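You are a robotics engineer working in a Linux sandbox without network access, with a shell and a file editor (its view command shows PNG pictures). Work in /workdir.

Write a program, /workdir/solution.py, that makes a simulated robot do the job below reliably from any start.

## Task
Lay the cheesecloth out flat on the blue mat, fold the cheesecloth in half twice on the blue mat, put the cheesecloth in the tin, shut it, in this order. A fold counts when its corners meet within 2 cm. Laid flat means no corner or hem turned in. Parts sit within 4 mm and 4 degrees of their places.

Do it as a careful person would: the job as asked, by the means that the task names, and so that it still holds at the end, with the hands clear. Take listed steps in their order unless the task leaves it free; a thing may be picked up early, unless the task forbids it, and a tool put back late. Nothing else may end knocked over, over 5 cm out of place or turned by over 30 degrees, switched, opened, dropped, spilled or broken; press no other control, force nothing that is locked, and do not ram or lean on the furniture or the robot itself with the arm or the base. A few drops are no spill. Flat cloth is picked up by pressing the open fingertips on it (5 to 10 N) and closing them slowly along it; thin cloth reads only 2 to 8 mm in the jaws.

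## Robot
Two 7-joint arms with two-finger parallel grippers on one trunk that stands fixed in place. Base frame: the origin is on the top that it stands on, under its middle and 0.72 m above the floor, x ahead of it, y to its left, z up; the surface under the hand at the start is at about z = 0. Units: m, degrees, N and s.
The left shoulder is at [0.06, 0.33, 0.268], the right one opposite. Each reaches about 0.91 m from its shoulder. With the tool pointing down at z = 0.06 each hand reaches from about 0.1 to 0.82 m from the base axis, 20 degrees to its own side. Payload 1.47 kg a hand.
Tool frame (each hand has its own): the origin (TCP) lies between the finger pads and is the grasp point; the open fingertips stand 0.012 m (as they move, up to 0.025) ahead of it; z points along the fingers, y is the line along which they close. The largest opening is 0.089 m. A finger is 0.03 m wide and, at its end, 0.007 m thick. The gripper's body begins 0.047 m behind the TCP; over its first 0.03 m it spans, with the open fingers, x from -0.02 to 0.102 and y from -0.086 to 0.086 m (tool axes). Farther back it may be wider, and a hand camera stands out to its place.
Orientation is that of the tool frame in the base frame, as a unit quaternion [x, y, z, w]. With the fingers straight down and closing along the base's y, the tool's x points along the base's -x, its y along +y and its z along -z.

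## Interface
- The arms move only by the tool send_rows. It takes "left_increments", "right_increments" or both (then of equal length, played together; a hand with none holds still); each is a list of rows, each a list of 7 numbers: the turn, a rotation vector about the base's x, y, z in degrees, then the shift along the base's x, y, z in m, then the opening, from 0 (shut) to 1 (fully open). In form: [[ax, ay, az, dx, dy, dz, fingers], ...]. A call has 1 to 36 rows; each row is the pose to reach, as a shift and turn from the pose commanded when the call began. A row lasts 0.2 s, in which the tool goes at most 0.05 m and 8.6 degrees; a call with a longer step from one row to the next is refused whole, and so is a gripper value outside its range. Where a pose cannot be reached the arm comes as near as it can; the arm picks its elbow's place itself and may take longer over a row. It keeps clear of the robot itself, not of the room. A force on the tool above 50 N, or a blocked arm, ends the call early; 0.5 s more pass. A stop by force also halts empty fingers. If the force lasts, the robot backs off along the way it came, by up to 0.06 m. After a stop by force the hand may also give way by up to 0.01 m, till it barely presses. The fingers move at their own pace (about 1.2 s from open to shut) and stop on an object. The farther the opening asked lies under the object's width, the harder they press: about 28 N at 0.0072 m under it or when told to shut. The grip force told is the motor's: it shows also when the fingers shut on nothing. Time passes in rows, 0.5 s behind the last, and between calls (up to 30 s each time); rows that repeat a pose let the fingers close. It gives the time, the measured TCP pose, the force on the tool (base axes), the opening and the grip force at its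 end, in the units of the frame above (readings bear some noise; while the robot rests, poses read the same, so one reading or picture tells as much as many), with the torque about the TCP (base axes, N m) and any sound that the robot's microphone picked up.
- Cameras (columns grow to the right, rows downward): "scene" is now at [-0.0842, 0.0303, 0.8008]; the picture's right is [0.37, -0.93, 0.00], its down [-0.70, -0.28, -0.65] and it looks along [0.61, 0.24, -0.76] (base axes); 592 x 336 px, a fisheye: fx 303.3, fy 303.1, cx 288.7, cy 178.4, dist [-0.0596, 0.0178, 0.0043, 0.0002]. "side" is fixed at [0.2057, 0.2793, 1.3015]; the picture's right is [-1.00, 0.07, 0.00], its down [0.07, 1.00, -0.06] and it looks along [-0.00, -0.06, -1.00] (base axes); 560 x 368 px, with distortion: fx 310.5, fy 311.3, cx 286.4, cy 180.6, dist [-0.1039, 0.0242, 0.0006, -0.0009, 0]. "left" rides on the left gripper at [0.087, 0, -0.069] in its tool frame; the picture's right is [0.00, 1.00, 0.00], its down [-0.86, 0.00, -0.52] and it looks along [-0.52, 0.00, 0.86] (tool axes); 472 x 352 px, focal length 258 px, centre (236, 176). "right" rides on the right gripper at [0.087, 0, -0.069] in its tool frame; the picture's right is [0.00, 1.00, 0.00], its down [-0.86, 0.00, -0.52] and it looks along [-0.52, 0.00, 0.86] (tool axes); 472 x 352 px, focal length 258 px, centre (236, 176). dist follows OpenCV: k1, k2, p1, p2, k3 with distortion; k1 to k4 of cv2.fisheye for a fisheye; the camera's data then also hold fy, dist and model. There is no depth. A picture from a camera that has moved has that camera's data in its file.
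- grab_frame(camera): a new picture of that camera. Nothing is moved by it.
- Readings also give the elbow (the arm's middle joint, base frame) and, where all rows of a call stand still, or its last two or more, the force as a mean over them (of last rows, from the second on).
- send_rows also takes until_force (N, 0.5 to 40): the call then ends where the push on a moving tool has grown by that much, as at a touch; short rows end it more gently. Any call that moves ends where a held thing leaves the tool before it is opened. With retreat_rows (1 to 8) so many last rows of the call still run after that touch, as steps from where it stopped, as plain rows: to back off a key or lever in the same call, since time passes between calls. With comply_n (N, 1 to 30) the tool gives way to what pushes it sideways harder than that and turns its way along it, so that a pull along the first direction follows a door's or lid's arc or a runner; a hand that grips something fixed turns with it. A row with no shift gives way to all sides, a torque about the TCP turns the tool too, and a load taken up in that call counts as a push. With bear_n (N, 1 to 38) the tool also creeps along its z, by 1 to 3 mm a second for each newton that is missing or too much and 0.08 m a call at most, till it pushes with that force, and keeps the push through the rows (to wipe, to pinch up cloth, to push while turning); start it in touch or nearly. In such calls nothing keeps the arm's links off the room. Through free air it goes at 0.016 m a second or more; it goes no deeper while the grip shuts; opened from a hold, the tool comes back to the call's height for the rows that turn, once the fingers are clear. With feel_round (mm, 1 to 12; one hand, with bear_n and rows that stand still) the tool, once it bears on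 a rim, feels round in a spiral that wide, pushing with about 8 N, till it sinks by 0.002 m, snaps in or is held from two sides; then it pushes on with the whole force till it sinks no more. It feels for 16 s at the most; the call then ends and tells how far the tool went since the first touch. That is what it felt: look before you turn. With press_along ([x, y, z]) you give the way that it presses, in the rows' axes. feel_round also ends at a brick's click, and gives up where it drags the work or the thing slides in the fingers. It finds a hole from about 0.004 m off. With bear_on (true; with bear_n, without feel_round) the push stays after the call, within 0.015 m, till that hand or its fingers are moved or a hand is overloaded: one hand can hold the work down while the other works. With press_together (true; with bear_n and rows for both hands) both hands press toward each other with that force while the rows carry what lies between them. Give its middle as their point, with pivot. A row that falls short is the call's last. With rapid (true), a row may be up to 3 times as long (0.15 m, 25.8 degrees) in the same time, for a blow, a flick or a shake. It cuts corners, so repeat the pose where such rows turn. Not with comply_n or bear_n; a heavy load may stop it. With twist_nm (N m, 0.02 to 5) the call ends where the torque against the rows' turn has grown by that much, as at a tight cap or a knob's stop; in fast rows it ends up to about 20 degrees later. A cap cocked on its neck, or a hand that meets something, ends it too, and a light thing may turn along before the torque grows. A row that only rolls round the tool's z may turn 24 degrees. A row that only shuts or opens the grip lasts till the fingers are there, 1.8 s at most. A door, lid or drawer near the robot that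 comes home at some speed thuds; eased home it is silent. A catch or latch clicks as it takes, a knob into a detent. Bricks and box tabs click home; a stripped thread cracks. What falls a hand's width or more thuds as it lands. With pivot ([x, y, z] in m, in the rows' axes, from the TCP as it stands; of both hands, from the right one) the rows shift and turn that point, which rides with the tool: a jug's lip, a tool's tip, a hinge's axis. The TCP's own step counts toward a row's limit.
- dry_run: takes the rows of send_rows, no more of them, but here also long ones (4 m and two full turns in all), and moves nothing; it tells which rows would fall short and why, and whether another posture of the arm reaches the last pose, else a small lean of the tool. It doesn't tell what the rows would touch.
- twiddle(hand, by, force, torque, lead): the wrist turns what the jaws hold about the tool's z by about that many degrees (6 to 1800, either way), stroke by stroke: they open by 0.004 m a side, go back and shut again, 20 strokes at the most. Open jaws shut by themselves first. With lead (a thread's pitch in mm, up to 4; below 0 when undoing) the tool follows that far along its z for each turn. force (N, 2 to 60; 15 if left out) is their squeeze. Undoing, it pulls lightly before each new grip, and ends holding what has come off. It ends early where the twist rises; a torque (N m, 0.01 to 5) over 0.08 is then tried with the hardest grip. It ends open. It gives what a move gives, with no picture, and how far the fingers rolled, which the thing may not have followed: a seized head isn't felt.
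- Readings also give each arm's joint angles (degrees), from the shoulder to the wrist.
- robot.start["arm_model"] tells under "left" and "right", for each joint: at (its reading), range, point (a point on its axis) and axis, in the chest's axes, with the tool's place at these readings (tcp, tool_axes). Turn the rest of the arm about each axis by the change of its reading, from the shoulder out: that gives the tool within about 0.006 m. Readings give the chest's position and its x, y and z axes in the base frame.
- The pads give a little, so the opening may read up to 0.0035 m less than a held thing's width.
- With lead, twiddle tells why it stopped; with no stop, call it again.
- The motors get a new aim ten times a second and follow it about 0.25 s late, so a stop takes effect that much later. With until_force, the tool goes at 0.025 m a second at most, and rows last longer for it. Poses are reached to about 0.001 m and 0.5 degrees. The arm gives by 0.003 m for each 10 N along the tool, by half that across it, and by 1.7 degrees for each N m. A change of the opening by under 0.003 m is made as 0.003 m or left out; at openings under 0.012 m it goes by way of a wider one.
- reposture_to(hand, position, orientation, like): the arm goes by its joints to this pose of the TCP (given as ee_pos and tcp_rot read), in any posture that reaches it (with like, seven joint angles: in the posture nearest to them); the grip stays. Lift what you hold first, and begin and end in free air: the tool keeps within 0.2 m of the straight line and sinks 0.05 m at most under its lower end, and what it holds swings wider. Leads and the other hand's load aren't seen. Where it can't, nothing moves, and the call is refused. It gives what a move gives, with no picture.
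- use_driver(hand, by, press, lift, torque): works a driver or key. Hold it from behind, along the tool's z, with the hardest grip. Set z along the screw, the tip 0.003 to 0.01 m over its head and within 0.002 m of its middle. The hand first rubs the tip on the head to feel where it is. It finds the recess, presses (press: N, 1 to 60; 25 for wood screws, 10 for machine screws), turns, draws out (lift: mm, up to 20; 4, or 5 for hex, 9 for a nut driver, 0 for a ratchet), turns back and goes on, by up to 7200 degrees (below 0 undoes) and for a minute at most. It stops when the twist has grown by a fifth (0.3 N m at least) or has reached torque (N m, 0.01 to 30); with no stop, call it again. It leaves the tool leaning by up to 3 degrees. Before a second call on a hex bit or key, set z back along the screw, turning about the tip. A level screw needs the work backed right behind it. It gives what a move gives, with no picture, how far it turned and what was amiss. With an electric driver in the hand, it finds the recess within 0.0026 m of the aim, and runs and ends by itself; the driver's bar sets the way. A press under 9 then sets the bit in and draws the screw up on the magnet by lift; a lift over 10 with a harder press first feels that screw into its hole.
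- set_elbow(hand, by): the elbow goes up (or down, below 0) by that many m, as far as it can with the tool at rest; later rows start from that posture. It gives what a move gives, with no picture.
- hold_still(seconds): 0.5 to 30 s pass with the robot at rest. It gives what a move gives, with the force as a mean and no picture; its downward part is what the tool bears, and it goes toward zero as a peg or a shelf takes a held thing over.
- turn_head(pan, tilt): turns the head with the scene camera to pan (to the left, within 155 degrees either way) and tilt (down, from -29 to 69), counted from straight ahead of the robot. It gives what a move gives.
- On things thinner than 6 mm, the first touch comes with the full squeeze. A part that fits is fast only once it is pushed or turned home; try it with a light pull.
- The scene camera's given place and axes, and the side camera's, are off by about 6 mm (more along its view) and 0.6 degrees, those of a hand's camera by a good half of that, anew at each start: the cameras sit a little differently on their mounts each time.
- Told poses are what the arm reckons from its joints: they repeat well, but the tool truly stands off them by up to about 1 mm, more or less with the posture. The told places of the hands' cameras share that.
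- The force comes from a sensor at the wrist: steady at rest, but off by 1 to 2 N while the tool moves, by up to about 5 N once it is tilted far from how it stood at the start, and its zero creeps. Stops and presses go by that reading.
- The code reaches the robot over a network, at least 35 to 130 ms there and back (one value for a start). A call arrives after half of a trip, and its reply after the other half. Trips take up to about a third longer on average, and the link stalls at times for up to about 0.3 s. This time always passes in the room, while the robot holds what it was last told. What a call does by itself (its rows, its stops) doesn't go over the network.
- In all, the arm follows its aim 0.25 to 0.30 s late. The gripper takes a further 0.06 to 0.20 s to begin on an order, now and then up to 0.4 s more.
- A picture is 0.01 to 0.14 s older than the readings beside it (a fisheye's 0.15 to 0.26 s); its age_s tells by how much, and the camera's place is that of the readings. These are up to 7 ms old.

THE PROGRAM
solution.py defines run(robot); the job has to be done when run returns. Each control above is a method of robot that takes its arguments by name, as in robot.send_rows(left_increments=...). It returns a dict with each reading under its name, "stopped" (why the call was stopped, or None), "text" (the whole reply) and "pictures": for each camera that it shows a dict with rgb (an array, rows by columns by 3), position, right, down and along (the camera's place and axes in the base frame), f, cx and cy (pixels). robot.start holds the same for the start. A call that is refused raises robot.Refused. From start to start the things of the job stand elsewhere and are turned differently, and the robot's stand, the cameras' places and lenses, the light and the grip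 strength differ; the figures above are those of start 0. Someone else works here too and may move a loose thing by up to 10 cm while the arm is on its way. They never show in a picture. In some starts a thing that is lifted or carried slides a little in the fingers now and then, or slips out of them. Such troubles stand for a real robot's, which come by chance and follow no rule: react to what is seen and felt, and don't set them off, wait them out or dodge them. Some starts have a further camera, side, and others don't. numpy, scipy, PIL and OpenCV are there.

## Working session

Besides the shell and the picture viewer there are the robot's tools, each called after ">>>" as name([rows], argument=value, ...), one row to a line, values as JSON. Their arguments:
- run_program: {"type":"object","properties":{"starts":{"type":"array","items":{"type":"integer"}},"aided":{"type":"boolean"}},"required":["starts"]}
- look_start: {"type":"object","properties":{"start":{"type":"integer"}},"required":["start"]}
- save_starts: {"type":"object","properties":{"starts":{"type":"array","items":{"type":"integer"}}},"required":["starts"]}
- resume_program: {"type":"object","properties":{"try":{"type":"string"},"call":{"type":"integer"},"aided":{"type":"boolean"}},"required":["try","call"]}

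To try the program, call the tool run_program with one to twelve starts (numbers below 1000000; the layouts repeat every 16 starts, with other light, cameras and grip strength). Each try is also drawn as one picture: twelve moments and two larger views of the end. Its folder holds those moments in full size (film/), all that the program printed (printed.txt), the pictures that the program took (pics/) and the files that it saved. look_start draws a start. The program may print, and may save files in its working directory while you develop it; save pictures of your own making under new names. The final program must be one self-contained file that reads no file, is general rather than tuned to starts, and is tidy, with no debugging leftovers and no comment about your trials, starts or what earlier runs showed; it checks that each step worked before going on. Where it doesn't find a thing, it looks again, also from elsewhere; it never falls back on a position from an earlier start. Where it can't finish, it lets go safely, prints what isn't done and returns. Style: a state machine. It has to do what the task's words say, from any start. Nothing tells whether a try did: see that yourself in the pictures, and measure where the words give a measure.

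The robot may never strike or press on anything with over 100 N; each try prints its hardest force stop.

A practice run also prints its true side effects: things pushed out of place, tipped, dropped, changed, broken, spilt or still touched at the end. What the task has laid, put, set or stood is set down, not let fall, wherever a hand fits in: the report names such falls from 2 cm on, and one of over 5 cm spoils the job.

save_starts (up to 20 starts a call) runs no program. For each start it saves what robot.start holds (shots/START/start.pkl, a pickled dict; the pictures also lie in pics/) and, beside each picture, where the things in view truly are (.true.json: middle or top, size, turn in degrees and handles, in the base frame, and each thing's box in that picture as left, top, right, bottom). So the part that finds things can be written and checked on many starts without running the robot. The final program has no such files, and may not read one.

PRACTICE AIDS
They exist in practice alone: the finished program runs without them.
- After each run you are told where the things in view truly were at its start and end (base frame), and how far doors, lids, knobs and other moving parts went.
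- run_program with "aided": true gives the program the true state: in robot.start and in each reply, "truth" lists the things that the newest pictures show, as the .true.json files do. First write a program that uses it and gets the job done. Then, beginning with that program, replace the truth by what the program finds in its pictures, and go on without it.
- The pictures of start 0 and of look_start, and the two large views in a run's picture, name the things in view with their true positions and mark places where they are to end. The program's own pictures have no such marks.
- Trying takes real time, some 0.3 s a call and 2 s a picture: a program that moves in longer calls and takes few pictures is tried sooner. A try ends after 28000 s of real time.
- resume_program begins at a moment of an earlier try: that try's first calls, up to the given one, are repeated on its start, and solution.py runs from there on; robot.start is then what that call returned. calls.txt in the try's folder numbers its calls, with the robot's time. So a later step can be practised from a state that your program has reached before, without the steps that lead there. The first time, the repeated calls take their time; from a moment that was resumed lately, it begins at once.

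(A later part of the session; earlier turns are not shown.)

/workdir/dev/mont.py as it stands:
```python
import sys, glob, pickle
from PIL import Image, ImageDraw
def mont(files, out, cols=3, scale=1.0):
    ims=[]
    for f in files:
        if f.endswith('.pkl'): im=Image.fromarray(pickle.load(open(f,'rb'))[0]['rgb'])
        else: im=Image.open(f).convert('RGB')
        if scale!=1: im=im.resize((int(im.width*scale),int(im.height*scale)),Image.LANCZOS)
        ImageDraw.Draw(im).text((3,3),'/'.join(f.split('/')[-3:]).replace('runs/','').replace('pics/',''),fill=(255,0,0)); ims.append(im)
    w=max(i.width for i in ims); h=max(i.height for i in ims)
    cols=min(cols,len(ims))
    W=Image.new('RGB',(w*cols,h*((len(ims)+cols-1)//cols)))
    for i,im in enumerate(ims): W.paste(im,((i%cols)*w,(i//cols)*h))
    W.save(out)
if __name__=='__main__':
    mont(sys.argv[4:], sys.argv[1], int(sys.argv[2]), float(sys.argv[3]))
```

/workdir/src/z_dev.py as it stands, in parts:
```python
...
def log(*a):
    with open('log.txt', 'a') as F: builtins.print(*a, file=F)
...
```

```bash
cd /workdir; cat > dev/res2.sh <<'E'
for d in "$@"; do echo "=== $d"; grep -E "^RES|^PRINT [a-z_]+:" $d/log.txt | sed -E -e 's/hand \[[^]]*\] \[(0\.[0-9]+) +(-?0\.[0-9]+) +[^]]*\]/@\1,\2/' -e 's/ -?[0-9.]+ \[[^]]*\]$//' -e 's/^RES //' -e 's/, /,/g' -e 's/ g (0\.0[0-9]{2})[0-9]* .*/ g\1/' | awk '/^smoothed/{s=$0} !(/^presmooth/ && p=="smoothed" && n++>0) && !/^stowed/ {print} {p=$1}' | cut -c1-130; done
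E
sh dev/res2.sh runs/052_*
```

```text
=== runs/052_start270
strip @0.428,0.273 [[4,-2,1],[5,-295,5],[-1,-298,0]] 2D 298 3D 298 g0.088
scoop @0.434,0.267 [[4,-2,1],[2,-244,10],[-9,-243,4]] 2D 244 3D 244 g0.004
lifted @0.434,0.267 [[4,-2,1],[-1,-198,70],[-11,-196,64]] 2D 198 3D 210 g0.003
presmooth @0.433,0.275 [[3,0,1],[4,-2,14],[1,-4,17]] 2D 4 3D 17 g0.088
smoothed @0.449,0.291 [[4,-1,1],[5,0,8],[8,-5,16]] 2D 9 3D 19 g0.040
lifted @0.408,0.25 [[9,12,14],[9,12,30],[-11,-11,35]] 2D 30 3D 38 g0.006
held @0.456,0.544 [[9,14,11],[11,16,27],[-6,-8,37]] 2D 29 3D 38 g0.006
presmooth @0.469,0.545 [[0,22,4],[1,24,12],[-3,-7,28]] 2D 31 3D 38 g0.088
smoothed @0.477,0.578 [[1,1,1],[2,2,7],[2,-19,18]] 2D 21 3D 26 g0.040
presmooth @0.477,0.578 [[1,1,1],[2,2,7],[2,-19,18]] 2D 21 3D 26 g0.088
smoothed @0.485,0.586 [[1,1,2],[2,1,6],[3,-16,17]] 2D 17 3D 24 g0.040
=== runs/052_start271
strip @0.422,0.387 [[9,-2,4],[12,-299,2],[7,-297,0]] 2D 299 3D 299 g0.088
scoop @0.427,0.382 [[9,-2,4],[9,-247,10],[2,-246,2]] 2D 247 3D 247 g0.004
lifted @0.427,0.382 [[9,-2,4],[5,-201,72],[-1,-200,63]] 2D 201 3D 214 g0.003
presmooth @0.427,0.381 [[9,-3,3],[9,-6,15],[-2,-21,16]] 2D 21 3D 26 g0.088
smoothed @0.431,0.382 [[8,-3,3],[9,-2,12],[-1,-15,13]] 2D 16 3D 20 g0.040
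lifted @0.402,0.347 [[1,4,1],[2,3,20],[-16,-16,28]] 2D 26 3D 38 g0.005
held @0.413,0.652 [[2,4,0],[5,6,19],[-11,-12,32]] 2D 24 3D 38 g0.005
presmooth @0.407,0.659 [[9,-3,6],[6,6,18],[7,-18,30]] 2D 24 3D 36 g0.088
smoothed @0.409,0.661 [[5,4,1],[10,6,4],[9,-13,8]] 2D 19 3D 19 g0.040
presmooth @0.409,0.661 [[5,4,1],[10,6,4],[9,-13,8]] 2D 19 3D 19 g0.088
smoothed @0.412,0.663 [[6,6,2],[11,8,4],[11,-11,7]] 2D 19 3D 19 g0.039
=== runs/052_start272
strip @0.422,0.325 [[6,2,1],[9,-295,0],[-2,-299,0]] 2D 301 3D 301 g0.088
scoop @0.429,0.317 [[6,2,1],[3,-242,11],[-9,-241,5]] 2D 244 3D 244 g0.004
lifted @0.429,0.317 [[6,2,1],[0,-196,72],[-12,-195,66]] 2D 198 3D 210 g0.003
presmooth @0.432,0.313 [[6,1,2],[-2,2,16],[-11,1,16]] 2D 17 3D 22 g0.088
smoothed @0.433,0.312 [[6,1,2],[-1,4,13],[-10,4,13]] 2D 16 3D 20 g0.040
lifted @0.397,0.277 [[5,2,-1],[-4,-6,25],[-11,-12,26]] 2D 21 3D 34 g0.004
held @0.458,0.597 [[4,2,-2],[-2,-3,25],[-9,-10,27]] 2D 18 3D 34 g0.004
presmooth @0.474,0.596 [[-7,10,0],[-9,10,19],[-15,1,25]] 2D 15 3D 29 g0.088
smoothed @0.481,0.601 [[-7,11,0],[-11,13,14],[-15,10,16]] 2D 18 3D 24 g0.040
presmooth @0.481,0.601 [[-7,11,0],[-11,13,14],[-15,10,16]] 2D 18 3D 24 g0.088
smoothed @0.49,0.612 [[-7,11,-1],[-11,13,11],[-12,11,13]] 2D 17 3D 21 g0.041
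=== runs/052_start273
strip @0.389,0.38 [[1,-1,2],[5,-295,6],[-1,-297,0]] 2D 297 3D 297 g0.088
scoop @0.397,0.374 [[0,-1,2],[-1,-244,10],[-12,-243,2]] 2D 244 3D 244 g0.006
lifted @0.397,0.374 [[0,-1,2],[-4,-199,72],[-15,-197,64]] 2D 199 3D 212 g0.003
presmooth @0.397,0.371 [[1,-1,1],[1,0,12],[-4,-11,16]] 2D 12 3D 20 g0.088
smoothed @0.402,0.374 [[1,-2,1],[0,1,10],[-3,-8,14]] 2D 9 3D 16 g0.040
lifted @0.362,0.335 [[7,7,18],[6,10,23],[0,1,28]] 2D 12 3D 28 g0.006
held @0.36,0.647 [[8,9,17],[8,13,21],[3,4,28]] 2D 15 3D 28 g0.006
presmooth @0.374,0.65 [[1,-1,2],[2,5,7],[-2,-2,14]] 2D 8 3D 14 g0.088
smoothed @0.376,0.656 [[1,-1,2],[5,2,3],[5,-5,4]] 2D 7 3D 8 g0.040
presmooth @0.376,0.656 [[1,-1,2],[5,2,3],[5,-5,4]] 2D 7 3D 8 g0.088
smoothed @0.377,0.657 [[0,1,2],[4,3,3],[4,-4,4]] 2D 7 3D 7 g0.041
=== runs/052_start274
strip @0.42,0.39 [[9,-4,1],[13,-300,1],[7,-299,0]] 2D 300 3D 300 g0.088
scoop @0.426,0.384 [[9,-4,1],[8,-246,4],[3,-246,1]] 2D 246 3D 246 g0.007
lifted @0.426,0.384 [[9,-4,1],[6,-201,69],[0,-200,63]] 2D 201 3D 213 g0.003
presmooth @0.427,0.381 [[9,-4,2],[9,-4,17],[3,-19,15]] 2D 19 3D 24 g0.088
smoothed @0.431,0.383 [[9,-4,1],[9,-1,11],[8,-15,10]] 2D 17 3D 20 g0.040
lifted @0.401,0.346 [[4,2,3],[4,2,20],[-6,-8,20]] 2D 14 3D 22 g0.004
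held @0.407,0.648 [[4,3,2],[6,5,19],[-2,-6,21]] 2D 14 3D 22 g0.003
presmooth @0.416,0.648 [[1,3,6],[-3,13,20],[-4,-1,29]] 2D 14 3D 29 g0.088
smoothed @0.426,0.654 [[-5,13,2],[-7,18,10],[-8,3,19]] 2D 19 3D 22 g0.040
presmooth @0.426,0.654 [[-5,13,2],[-7,18,10],[-8,3,19]] 2D 19 3D 22 g0.088
smoothed @0.433,0.664 [[-6,12,1],[-8,17,10],[-7,5,15]] 2D 19 3D 21 g0.040
=== runs/052_start275
PRINT assess: the cloth does not lie as it should
=== runs/052_start276
strip @0.429,0.37 [[4,3,1],[5,-295,0],[-4,-297,0]] 2D 300 3D 300 g0.088
scoop @0.435,0.364 [[5,3,1],[3,-242,9],[-7,-242,1]] 2D 245 3D 245 g0.005
lifted @0.435,0.364 [[5,3,1],[0,-197,70],[-9,-195,62]] 2D 200 3D 212 g0.003
presmooth @0.436,0.362 [[4,3,2],[3,0,15],[-1,-10,15]] 2D 14 3D 19 g0.088
smoothed @0.441,0.366 [[4,3,2],[4,2,13],[2,-5,10]] 2D 8 3D 14 g0.041
lifted @0.409,0.335 [[3,1,-3],[-4,-7,23],[-16,-18,27]] 2D 27 3D 40 g0.004
held @0.464,0.653 [[3,0,-3],[-1,-4,24],[-11,-15,31]] 2D 21 3D 40 g0.004
presmooth @0.477,0.64 [[-3,9,1],[-9,7,26],[-16,1,37]] 2D 16 3D 40 g0.088
smoothed @0.483,0.649 [[1,9,0],[-8,23,9],[-2,7,16]] 2D 24 3D 26 g0.040
presmooth @0.483,0.649 [[1,9,0],[-8,23,9],[-2,7,16]] 2D 24 3D 26 g0.088
smoothed @0.488,0.653 [[2,9,0],[-5,25,4],[2,12,6]] 2D 25 3D 26 g0.040
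=== runs/052_start278
strip @0.423,0.329 [[9,-4,0],[11,-299,1],[6,-298,0]] 2D 299 3D 299 g0.088
scoop @0.429,0.323 [[8,-4,0],[9,-244,9],[1,-243,1]] 2D 244 3D 244 g0.003
lifted @0.429,0.323 [[8,-4,0],[6,-199,70],[-2,-198,62]] 2D 199 3D 211 g0.003
presmooth @0.429,0.324 [[8,-4,0],[9,-8,18],[5,-26,16]] 2D 26 3D 31 g0.088
smoothed @0.43,0.324 [[9,-3,0],[11,-3,13],[9,-23,12]] 2D 25 3D 27 g0.040
lifted @0.396,0.281 [[5,7,6],[-4,-10,35],[0,-5,23]] 2D 19 3D 37 g0.007
held @0.455,0.594 [[6,8,4],[1,-6,36],[3,-3,23]] 2D 15 3D 37 g0.007
presmooth @0.461,0.611 [[0,4,0],[2,-4,22],[3,-14,15]] 2D 18 3D 24 g0.088
smoothed @0.468,0.619 [[0,6,1],[2,0,17],[3,-13,13]] 2D 19 3D 23 g0.040
presmooth @0.468,0.619 [[0,6,1],[2,0,17],[3,-13,13]] 2D 19 3D 23 g0.088
smoothed @0.475,0.627 [[0,6,1],[1,2,16],[4,-11,11]] 2D 17 3D 20 g0.040
=== runs/052_start279
strip @0.426,0.383 [[5,-3,1],[7,-296,1],[3,-299,0]] 2D 299 3D 299 g0.088
scoop @0.43,0.378 [[5,-3,1],[4,-245,10],[0,-243,2]] 2D 245 3D 245 g0.004
lifted @0.43,0.378 [[5,-3,1],[1,-200,71],[-3,-198,63]] 2D 200 3D 212 g0.003
presmooth @0.431,0.378 [[5,-3,1],[-2,-2,14],[-3,-17,14]] 2D 17 3D 22 g0.088
smoothed @0.435,0.38 [[5,-2,1],[-1,0,13],[-2,-14,11]] 2D 14 3D 18 g0.040
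lifted @0.407,0.345 [[1,3,5],[-7,-9,23],[-9,-12,22]] 2D 18 3D 27 g0.006
held @0.415,0.651 [[2,5,4],[-4,-5,24],[-6,-9,25]] 2D 16 3D 27 g0.006
presmooth @0.423,0.649 [[2,2,1],[-6,4,17],[-5,-5,13]] 2D 10 3D 18 g0.088
smoothed @0.434,0.686 [[-1,4,1],[-10,7,9],[9,-37,60]] 2D 48 3D 73 g0.039
presmooth @0.432,0.69 [[0,3,2],[-7,3,12],[20,-20,31]] 2D 35 3D 42 g0.088
smoothed @0.442,0.698 [[1,2,2],[-6,4,11],[18,-31,23]] 2D 42 3D 44 g0.041
=== runs/052_start281
strip @0.425,0.325 [[7,-4,6],[7,-297,0],[1,-299,0]] 2D 299 3D 299 g0.088
scoop @0.429,0.319 [[7,-5,6],[6,-247,10],[-3,-246,2]] 2D 247 3D 247 g0.003
lifted @0.429,0.319 [[7,-5,6],[4,-201,71],[-6,-200,63]] 2D 201 3D 213 g0.003
presmooth @0.432,0.316 [[6,-3,5],[6,-10,20],[-2,-20,17]] 2D 20 3D 26 g0.088
smoothed @0.435,0.317 [[7,-2,4],[6,-7,16],[2,-14,11]] 2D 14 3D 18 g0.040
lifted @0.404,0.28 [[0,0,20],[-4,-6,34],[-9,-12,25]] 2D 15 3D 35 g0.004
held @0.459,0.599 [[3,2,20],[1,-2,34],[-5,-10,27]] 2D 14 3D 34 g0.004
presmooth @0.457,0.6 [[11,3,6],[13,4,18],[10,-9,16]] 2D 14 3D 23 g0.088
smoothed @0.454,0.607 [[23,2,0],[22,5,10],[21,-8,6]] 2D 23 3D 25 g0.041
presmooth @0.454,0.607 [[23,2,0],[22,5,10],[21,-8,6]] 2D 23 3D 25 g0.088
smoothed @0.464,0.633 [[24,6,0],[23,9,10],[23,-15,94]] 2D 27 3D 98 g0.041
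=== runs/052_start283
PRINT assess: the cloth does not lie as it should
=== runs/052_start284
strip @0.377,0.384 [[13,-4,1],[17,-300,2],[8,-299,0]] 2D 300 3D 300 g0.088
scoop @0.382,0.378 [[13,-4,2],[15,-246,8],[3,-246,1]] 2D 246 3D 247 g0.006
lifted @0.382,0.378 [[13,-4,1],[11,-201,70],[-1,-200,62]] 2D 201 3D 213 g0.003
presmooth @0.382,0.377 [[13,-4,0],[17,-7,17],[8,-27,15]] 2D 28 3D 32 g0.088
smoothed @0.388,0.38 [[13,-3,0],[18,-2,10],[11,-22,11]] 2D 25 3D 27 g0.040
lifted @0.357,0.334 [[15,10,15],[16,11,32],[2,-2,30]] 2D 19 3D 37 g0.006
held @0.352,0.643 [[16,12,11],[19,14,27],[5,1,30]] 2D 24 3D 36 g0.006
presmooth @0.357,0.64 [[14,15,11],[16,20,22],[13,-4,21]] 2D 26 3D 34 g0.088
smoothed @0.38,0.65 [[1,23,0],[5,26,8],[8,6,10]] 2D 26 3D 28 g0.040
presmooth @0.38,0.65 [[1,23,0],[5,26,8],[8,6,10]] 2D 26 3D 28 g0.088
smoothed @0.38,0.655 [[2,21,2],[5,25,8],[7,3,12]] 2D 25 3D 27 g0.040
```

```bash
cd /workdir; for s in 275 283 271 281; do grep -E "==|span|pinch|PRINT|crease" runs/052_start$s/log.txt | sed -E 's/ \(stage.*//; s/^[0-9.]+ == //; s/ +/ /g' | tr '\n' ';' | cut -c1-700; echo; done; python3 dev/mont.py pics/m.png 4 0.8 $(ls runs/052_start275/p0*{trailing,side,assess}*.pkl | sort | tail -4) $(ls runs/052_start283/p0*.pkl | grep -v survey | tail -8)
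```

```text
survey;assess;take_heap; pinch {'right': 0.0028};draw_out;take_trailing_corner; pinch {'left': 0.0028}; span 0.380;halve;take_side_corner; pinch {'left': 0.0028};lay; span 0.213;assess; crease 0.000 blunt 0.007;fold_once; pinch {'left': 0.0025, 'right': 0.0025}; span 0.266;assess; crease 0.003 blunt 0.018;PRINT assess: the cloth does not lie as it should;PRINT ['assess'] 529;

survey;assess;take_heap; pinch {'right': 0.0024};draw_out;take_trailing_corner; pinch {'left': 0.0024}; span 0.365;draw_out;take_trailing_corner; pinch {'right': 0.0031}; span 0.335;draw_out;take_trailing_corner; pinch {'left': 0.0027}; span 0.346;halve;take_side_corner; pinch {'left': 0.0027};lay; span 0.190;assess;PRINT assess: the cloth does not lie as it should;PRINT ['assess'] 655;

survey;assess;take_heap; pinch {'right': 0.0033};draw_out;take_trailing_corner; pinch {'left': 0.0033}; span 0.333;draw_out;take_trailing_corner; pinch {'left': 0.0027}; span 0.332;draw_out;take_trailing_corner; pinch {'left': 0.0021}; span 0.328;draw_out;take_trailing_corner; pinch {'right': 0.0027}; span 0.345;halve;take_side_corner; pinch {'left': 0.0033};lay; span 0.213;assess; crease 0.000 blunt 0.008;fold_once; pinch {'left': 0.0024, 'right': 0.0027}; span 0.269;assess; crease 0.000 blunt 0.006;fold_twice;flatten;assess; crease 0.017 blunt 0.007; crease 0.013 blunt 0.007;stow;settle; crease 0.009 blunt 0.021; crease 0.004 blunt 0.016;check_stowed; crease 0.000 blunt 0.017;PRINT ['check

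survey;assess;take_heap; pinch {'right': 0.0027};draw_out;take_trailing_corner; pinch {'left': 0.0043}; span 0.335;draw_out;take_trailing_corner; pinch {'left': 0.0027}; span 0.316;draw_out;take_trailing_corner; pinch {'left': 0.0031}; span 0.324;draw_out;take_trailing_corner; pinch {'right': 0.0027}; span 0.324;draw_out;take_trailing_corner; pinch {'left': 0.0004}; pinch {'left': 0.0023}; span 0.364;halve;take_side_corner; pinch {'left': 0.0027};lay; span 0.212;assess; crease 0.010 blunt 0.009;fold_once; pinch {'left': 0.0027, 'right': 0.0027}; span 0.281;assess; crease 0.000 blunt 0.011;fold_twice;flatten;assess; crease 0.020 blunt 0.013; crease 0.000 blunt 0.013;stow;settle; crease 0.014 
```

View /workdir/pics/m.png

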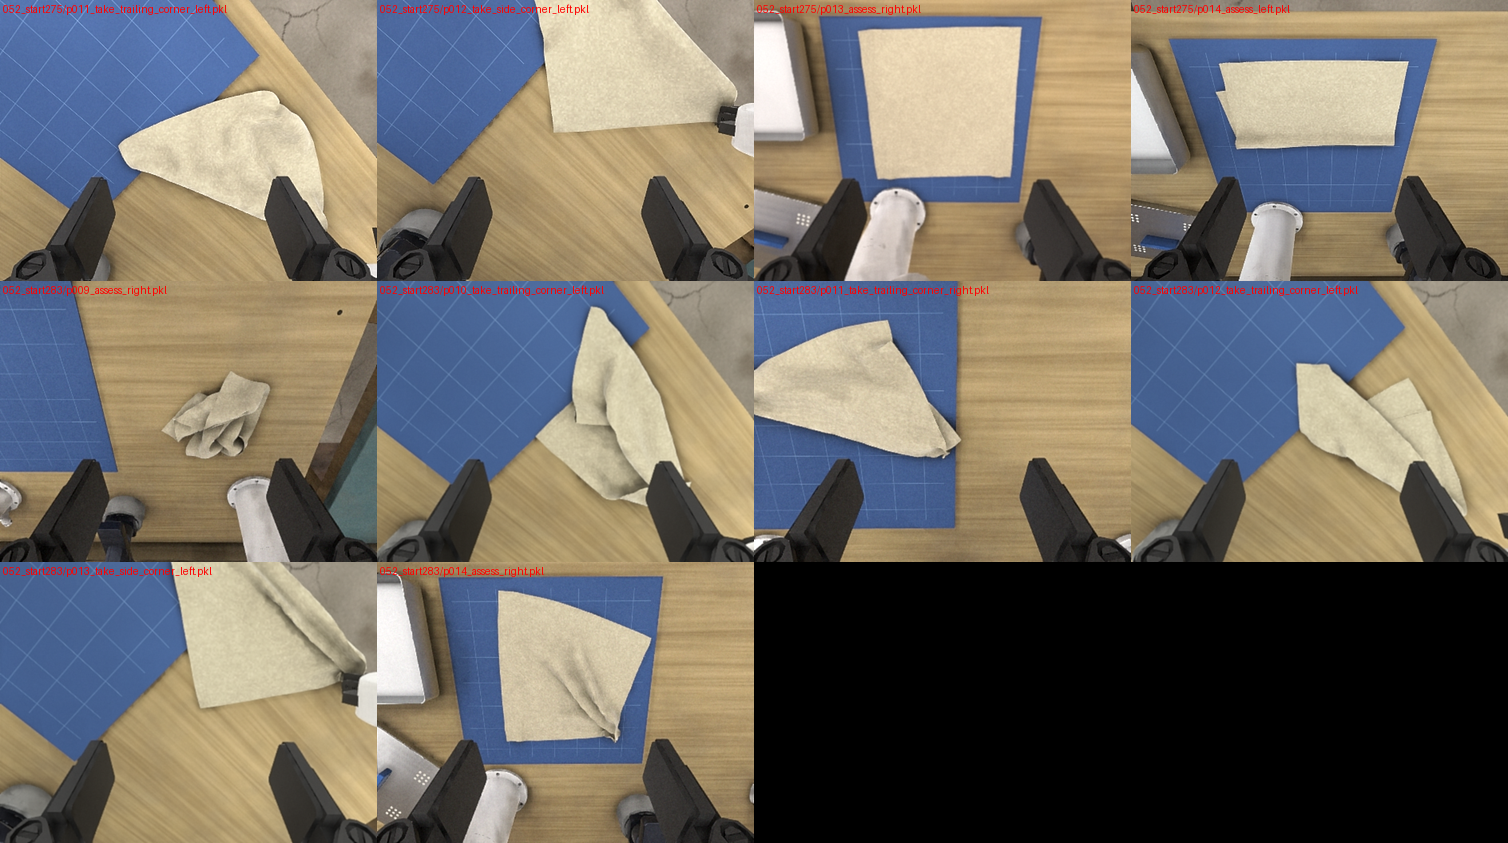

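```bash
cd /workdir; ls; wc -l src/*.py; cat build.sh; cat src/a_geo.py src/b_body.py
```

```text
build.sh
dev
pics
runs
shots
solution.py
src
src_011
src_018
src_020
src_029
src_034
src_036
src_040
src_042
src_048
src_049
src_050
src_051
start0
   155 src/a_geo.py
   225 src/b_body.py
   470 src/c_see.py
   753 src/d_job.py
    67 src/x1.py
    47 src/x10.py
    81 src/x11.py
    31 src/x12.py
    20 src/x13.py
    19 src/x14.py
    56 src/x15.py
    68 src/x16.py
    15 src/x17.py
    18 src/x18.py
    18 src/x19.py
   110 src/x2.py
    67 src/x20.py
    16 src/x21.py
    30 src/x22.py
    15 src/x23.py
    95 src/x3.py
     6 src/x4.py
    47 src/x5.py
    30 src/x6.py
     6 src/x7.py
    41 src/x8.py
    42 src/x9.py
    71 src/z_dev.py
     9 src/z_exp.py
    18 src/z_resume.py
  2646 total
cat src/a_geo.py src/b_body.py src/c_see.py src/d_job.py src/z_dev.py src/$1.py > solution.py
"""Lays a cheesecloth flat on the mat, folds it twice, puts it in the tin and shuts the tin."""
import math
from contextlib import suppress
from dataclasses import dataclass, replace

import cv2
import numpy as np
from scipy import ndimage, optimize
from scipy.spatial.transform import Rotation

HANDS = ('left', 'right')
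OTHER = {'left': 'right', 'right': 'left'}
SHOULDER = {'left': np.array([0.06, 0.33]), 'right': np.array([0.06, -0.33])}
JAW = 0.0887                                # widest opening
TIPS = 0.025                                # from the TCP to the shut fingertips
EYE = np.array([0.087, 0.0, -0.069])        # the hand camera in the tool frame
MOUNT_PLAY = np.array([0.003, 0.003, 0.004, 0.006, 0.006, 0.006])     # how far off its mount may be, m and rad
HAND_BALLS = np.array([[0, -0.035, -0.06, 0.033], [0, 0.035, -0.06, 0.033], [0, 0, -0.11, 0.045], [0.075, 0, -0.08, 0.033],
                       [0.045, 0, -0.12, 0.025], [0, 0, -0.17, 0.043], [0, 0, -0.24, 0.048]])      # x, y, z, radius
UP = np.array([0.0, 0.0, 1.0])
FINGERS_DOWN = Rotation.from_quat([0, 1, 0, 0])

MAT_TOP = 0.003
CLOTH_SIDE = 0.298
TIN_SIDE, TIN_RIM = 0.216, 0.05
LID_SIDE, LID_TOP, LID_SHUT = 0.224, 0.019, 0.056       # its top on the table and on the tin


class Setback(Exception):
    """A step did not go as planned; the job looks again and goes on from what it sees."""


# ---------------------------------------------------------------- geometry

def unit(degrees):
    return np.array([math.cos(math.radians(degrees)), math.sin(math.radians(degrees))])


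def heading(v):
    return math.degrees(math.atan2(v[1], v[0]))


def wrap(degrees, period=360):
    return (degrees + period / 2) % period - period / 2


def length(v):
    return float(np.linalg.norm(v))


def direction(v):
    return v / length(v)


def cross(a, b):
    return a[..., 0] * b[..., 1] - a[..., 1] * b[..., 0]


def azimuth(hand, point):
    return heading(np.asarray(point)[:2] - SHOULDER[hand])


def relief(hand, point, way=None):
    """The lean that eases the arm: fingertips inward at a point near the shoulder, outward at a far one.
    With way, the lean keeps to that line."""
    outward = unit(azimuth(hand, point))
    if way is not None:
        outward = way * math.copysign(1, way @ outward)
    return outward if length(np.asarray(point)[:2] - SHOULDER[hand]) > 0.45 else -outward


def wrist_yaw(hand, point, yaw):
    """The same yaw, counted within the range that the wrist has at that point."""
    middle = azimuth(hand, point) - 180
    return middle + wrap(yaw - middle)


class Pose:
    """A tool pose. The jaws close along yaw + 90 and the camera stands toward yaw + 180.
    lean is a level vector that says where the fingertips point; its length is in degrees."""

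    def __init__(self, pos, yaw, lean=(0, 0)):
        self.pos, self.yaw, self.lean = np.array(pos, float), float(yaw), np.array(lean, float)
        self.rot = Rotation.from_rotvec([self.lean[1], -self.lean[0], 0], degrees=True) \
            * Rotation.from_euler('z', self.yaw, degrees=True) * FINGERS_DOWN

    @classmethod
    def placing(cls, tool_point, place, yaw, lean=(0, 0)):
        """The pose that brings a point of the tool to a place."""
        pose = cls(place, yaw, lean)
        return pose.moved(-pose.rot.apply(tool_point))

    @classmethod
    def tips_at(cls, place, yaw, lean=(0, 0)):
        return cls.placing([0, 0, TIPS], place, yaw, lean)

    @property
    def tips(self):
        return self.pos + self.rot.apply([0, 0, TIPS])

    def moved(self, shift):
        return Pose(self.pos + shift, self.yaw, self.lean)

    def toward(self, other, share):
        return Pose(self.pos + (other.pos - self.pos) * share, self.yaw + (other.yaw - self.yaw) * share,
                    self.lean + (other.lean - self.lean) * share)

    def angle_to(self, other):
        return math.degrees((other.rot * self.rot.inv()).magnitude())

    def room_to(self, other):
        """The space between two hands at these poses."""
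        mine, theirs = (pose.pos + pose.rot.apply(HAND_BALLS[:, :3]) for pose in (self, other))
        return (np.linalg.norm(mine[:, None] - theirs, axis=2) - HAND_BALLS[:, 3:] - HAND_BALLS[:, 3]).min()


class ArmModel:
    """Foresees the joint angles and the elbow's place, which the robot picks by itself."""

    def __init__(self, hand, model, chest):
        self.hand, self.zero = hand, np.radians(model['at'])
        self.points, self.tcp = np.array(model['point']) + chest, np.array(model['tcp']) + chest
        self.axes = np.array([direction(np.array(axis)) for axis in model['axis']])
        self.tool = np.array(model['tool_axes']).T

    def forward(self, joints):
        """The TCP, the tool's axes, and a point on and the axis of each joint."""
        turn, shift, points, axes = np.eye(3), np.zeros(3), [], []
        for point, axis, angle in zip(self.points, self.axes, joints - self.zero):
            points.append(turn @ point + shift)
            axes.append(turn @ axis)
            step = cv2.Rodrigues(axis * angle)[0]
            turn, shift = turn @ step, shift + turn @ (point - step @ point)
        return turn @ self.tcp + shift, turn @ self.tool, np.array(points), np.array(axes)

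    def solve(self, joints, pose, steps, movable=1.0):
        """The joints (degrees) that reach the pose with the least change, the elbow, and what error is left."""
        joints, goal = np.radians(joints), pose.rot.as_matrix()
        for _ in range(steps):
            tcp, tool, points, axes = self.forward(joints)
            error = np.r_[pose.pos - tcp, 0.3 * cv2.Rodrigues(goal @ tool.T)[0].ravel()]
            if length(error) < 5e-4:
                break
            jacobian = np.vstack([np.cross(axes, tcp - points).T, 0.3 * axes.T]) * movable
            change = jacobian.T @ np.linalg.solve(jacobian @ jacobian.T + 1e-5 * np.eye(6), error)
            joints = joints + change / max(1, length(change) / 0.6)
        return np.degrees(joints), points[3], length(error)

    def upright(self, pose):
        """The posture for a pose that has the elbow straight above the line from shoulder to wrist."""
        side = -1 if self.hand == 'left' else 1
        bearing = azimuth(self.hand, pose.pos - pose.rot.apply([0, 0, 0.25]))
        guess = [side * bearing, 0, 0, 120, 0, 60, -side * (pose.yaw - bearing + 180)]
        return self.solve(guess, pose, 14, np.array([1, 1, 0, 1, 1, 1, 1]))


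# ---------------------------------------------------------------- the arms

class Body:
    """Moves the arms. It keeps them from stretching fully, winding up, or backing an elbow into the room."""
    ROW = 0.2

    def __init__(self, robot):
        self.robot, self.now = robot, dict(robot.start)
        chest = np.array(robot.start['chest position'])
        self.model = {h: ArmModel(h, robot.start['arm_model'][h], chest) for h in HANDS}
        self.grip = {h: min(1.0, self.gap(h) / JAW) for h in HANDS}
        self.elbow_limit = -0.05

    def gap(self, hand):
        return self.now[hand + '_finger_gap']

    def holds(self, hand):
        return self.grip[hand] == 0 and self.gap(hand) > 0.0012

    def joints(self, hand):
        return self.now[hand + '_joint angles']

    def pose(self, hand):
        pos, rot = np.array(self.now[hand + '_ee_pos']), Rotation.from_quat(self.now[hand + '_tcp_rot'])
        z = rot.apply([0, 0, 1])
        lean = unit(heading(z)) * math.degrees(math.atan2(length(z[:2]), -z[2]))
        yaw = heading((Rotation.from_rotvec([-lean[1], lean[0], 0], degrees=True) * rot).apply([-1, 0, 0]))
        wound = azimuth(hand, pos) - 180 + self.joints(hand)[6] * (1 if hand == 'left' else -1)
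        return Pose(pos, wound + wrap(yaw - wound), lean)

    def call(self, control, **arguments):
        try:
            reply = getattr(self.robot, control)(**arguments)
        except self.robot.Refused as refusal:
            raise Setback(f'{control} was refused: {refusal}') from None
        self.now.update(reply)
        return reply

    def picture(self, camera):
        return self.call('grab_frame', camera=camera)['pictures'][camera]

    def sound(self, posture, spare=0.0):
        """Whether a posture keeps within the limits; spare (0 to 1) asks for room beyond them."""
        joints, elbow, error = posture
        return (error < 0.004 and joints[1] > -65 and 20 + 30 * spare < joints[3] < 178 - 8 * spare and abs(joints[6]) < 174 - 4 * spare
                and elbow[0] > max(self.elbow_limit + 0.04, -0.04) * spare + self.elbow_limit * (1 - spare))

    def easy(self, hand, pose, spare=1.0):
        return (pose.pos + pose.rot.apply(EYE))[0] > self.elbow_limit and self.sound(self.model[hand].upright(pose), spare)

    def eased(self, hand, place, yaw, way=None, lean=(0, 0), spare=1.0):
        """The fingertips at a place, the tool leaning no more than the arm needs: along way, or else radially."""
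        for more in range(0, 50, 5):
            pose = Pose.tips_at(place, yaw, lean + more * relief(hand, place, way))
            if self.easy(hand, pose, spare):
                return pose
        raise Setback(f'the {hand} hand does not reach {np.round(place, 2)}')

    def route(self, goals, speed, turn):
        """Rows for each hand through its poses; the hands pass their poses together."""
        goals = {h: g if isinstance(g, list) else [g] for h, g in goals.items()}
        last, rows = {h: self.pose(h) for h in goals}, {h: [] for h in goals}
        for i in range(max(map(len, goals.values()))):
            ahead = {h: g[min(i, len(g) - 1)] for h, g in goals.items()}
            seconds = max(max(length(ahead[h].pos - last[h].pos) / speed,
                              math.hypot(ahead[h].yaw - last[h].yaw, length(ahead[h].lean - last[h].lean)) / turn)
                          for h in goals)
            count = max(1, math.ceil(seconds / self.ROW - 0.01))
            for h in goals:
                rows[h] += [last[h].toward(ahead[h], k / count) for k in range(1, count + 1)]
            last = ahead
        return rows

    def passable(self, hand, rows):
        joints = self.joints(hand)
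        for pose in rows:
            posture = self.model[hand].solve(joints, pose, 4)
            joints = posture[0]
            if not self.sound(posture):
                return False
        return True

    def apart(self, rows):
        """Whether the hands keep clear of each other."""
        here = {hand: self.pose(hand) for hand in HANDS}
        count = len(next(iter(rows.values())))
        least = min(0.012, here['left'].room_to(here['right']) - 0.002)
        return all(left.room_to(right) > least for left, right in zip(*(rows.get(h, [here[h]] * count) for h in HANDS)))

    def relieved(self, hand, rows):
        """The same path of the fingertips, the tool leaning by as much more as the arm needs to pass."""
        rise = np.minimum(1, 3 * np.arange(1, len(rows) + 1) / len(rows))
        for more in range(0, 35, 5):
            for shares in (np.minimum(rise, np.r_[rise[-2::-1], 0]), rise):
                leaning = [Pose.tips_at(pose.tips, pose.yaw, pose.lean + more * share * relief(hand, pose.tips))
                           for pose, share in zip(rows, shares)]
                if self.passable(hand, leaning):
                    return leaning
        return rows

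    def play(self, rows, grips=None, **options):
        """Sends the rows, in as many calls as it takes. grips gives each hand's opening, one for all rows or one each."""
        count = len(next(iter(rows.values())))
        grips = {h: np.broadcast_to((grips or {}).get(h, self.grip[h]), count) for h in rows}
        done = 0
        while done < count:
            starts = {h: self.pose(h) for h in rows}
            end = min(count, done + 36)
            end = next((i for i in range(done + 1, end) if any(abs(rows[h][i].yaw - starts[h].yaw) > 150 for h in rows)), end)
            increments = {h + '_increments': [[*(pose.rot * starts[h].rot.inv()).as_rotvec(degrees=True).tolist(),
                                               *(pose.pos - starts[h].pos).tolist(), float(grip)]
                                              for pose, grip in zip(rows[h][done:end], grips[h][done:end])] for h in rows}
            self.grip.update({h: float(grips[h][end - 1]) for h in rows})
            reply = self.call('send_rows', **increments, **options)
            if reply['stopped']:
                break
            done = end
        return reply

    def move(self, goals, speed=0.22, turn=38, grips=None, wait=0, may_lean=False, **options):
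        """Moves the hands along straight lines. With a stop asked for in options, tells whether that stop came."""
        rows = self.route(goals, speed, turn)
        if may_lean:
            rows = self.route({h: self.relieved(h, poses) for h, poses in rows.items()}, min(0.24, 1.5 * speed), turn)
        for hand, poses in rows.items():
            if not self.passable(hand, poses):
                raise Setback(f'the {hand} arm cannot go straight to {poses[-1].pos.round(2)}')
            poses += poses[-1:] * wait
        if not self.apart(rows):
            raise Setback('the hands would come too near each other')
        holding = list(filter(self.holds, rows))
        stopped = self.play(rows, grips, **options)['stopped']
        if stopped and 'left the tool' in stopped and not holding:      # empty jaws have merely come off the cloth
            return self.move(goals, speed, turn, grips, wait, may_lean, **options)
        if stopped and not options:
            raise Setback(stopped)
        if not options:
            self.arrive({hand: poses[-1] for hand, poses in rows.items()})
        return bool(stopped)

    def arrive(self, ends):
        """Makes good what a move has left undone, as it does after a press."""
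        def short():
            return {hand: pose for hand, pose in ends.items() if length(pose.pos - self.pose(hand).pos) > 0.012}

        if short() and 'out of reach' not in self.now['text']:
            self.play(self.route(short(), 0.1, 38))
        for hand, pose in short().items():
            raise Setback(f'the {hand} hand fell short of {pose.pos.round(2)}')

    def direct(self, hand, poses):
        """Whether the hand had best go through the poses in straight lines, rather than take a new posture."""
        here, rows = self.pose(hand), self.route({hand: poses}, 0.22, 38)
        return (length(poses[0].pos - here.pos) < 0.35 and abs(poses[0].yaw - here.yaw) < 65 and abs(self.joints(hand)[2]) < 25
                and self.passable(hand, rows[hand]) and self.apart(rows))

    def reposture(self, hand, pose):
        """Goes to a pose by the joints. Where the robot finds no such way, it goes in straight lines, first up and ahead."""
        posture = self.model[hand].upright(pose)
        if not self.sound(posture):
            raise Setback(f'the {hand} hand does not reach {pose.pos.round(2)}')
        try:
            self.call('reposture_to', hand=hand, position=pose.pos.tolist(), orientation=pose.rot.as_quat().tolist(),
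                      like=posture[0].tolist())
        except Setback:
            here = self.pose(hand)
            self.move({hand: [self.eased(hand, np.maximum(here.tips, [0.3, -1, 0.18]), here.yaw), pose]}, may_lean=True)

    def go(self, hand, pose):
        """Takes an empty hand to a pose, from free air to free air, and opens it."""
        if self.direct(hand, [pose]):
            self.move({hand: pose}, grips={hand: 1.0})
            return
        self.reposture(hand, pose)
        if self.grip[hand] < 0.95:
            self.set_grips({hand: 1.0})

    def hover(self, poses, opening, height=0.05):
        """Brings empty hands to that height over their poses."""
        for hand, pose in poses.items():
            if not self.direct(hand, [pose.moved(height * UP), pose]):
                self.reposture(hand, self.eased(hand, pose.tips + (height + 0.04) * UP, pose.yaw))
        self.move({h: pose.moved(height * UP) for h, pose in poses.items()}, grips=dict.fromkeys(poses, opening))

    def close_together(self):
        return length(self.pose('left').tips - self.pose('right').tips) < 0.19

    def withdraw(self, hands):
        """Lifts open hands clear: away from their own arm's foot where they are close to it, and the right one away from the left."""
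        if self.close_together():
            self.move({hand: self.pose(hand).moved(0.05 * UP) for hand in hands})
            if 'right' in hands:
                self.move({'right': self.pose('right').moved([0, -0.2, 0.04])}, may_lean=True)
            return
        goals = {}
        for hand in hands:
            here = self.pose(hand)
            away = np.r_[unit(azimuth(hand, here.tips)), 0] * max(0, 0.16 - length(here.tips[:2] - SHOULDER[hand]))
            goals[hand] = [here.moved(0.035 * UP + 0.3 * away), self.eased(hand, here.tips + 0.09 * UP + away, here.yaw)]
        self.move(goals, may_lean=True)

    def park(self, hand):
        pose = Pose.tips_at([0.38, 0.56, 0.2], -150) if hand == 'left' else Pose.tips_at([0.40, -0.42, 0.2], -180)
        if length(pose.pos - self.pose(hand).pos) > 0.02:
            self.go(hand, pose)

    def set_grips(self, grips):
        self.call('send_rows', **{h + '_increments': [[0] * 6 + [grip]] for h, grip in grips.items()})
        self.grip.update(grips)

    def view_pose(self, hand, point, height, yaws=None):
        """An easy pose from which the hand's camera, that high up, has the point in the part of its picture above the fingers."""
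        here, options = self.pose(hand), []
        for yaw in yaws if yaws is not None else [here.yaw, *range(-360, 0, 45)]:
            yaw = wrist_yaw(hand, point, yaw)
            for lean, spare in ((15, 1.0), (0, 0.6), (30, 1.0), (-15, 1.0)):
                eye = np.r_[point[:2] - unit(yaw) * height * math.tan(math.radians(22 - lean)), height]
                pose = Pose.placing(EYE, eye, yaw, -unit(yaw) * lean)
                options.append((abs(yaw - here.yaw) + 3 * abs(lean - 12) + 200 * length(pose.pos - here.pos), pose, spare))
        for _, pose, spare in sorted(options, key=lambda option: option[0]):
            if self.easy(hand, pose, spare):
                return pose
        raise Setback(f'the {hand} camera cannot be brought over {np.round(point, 2)}')
```

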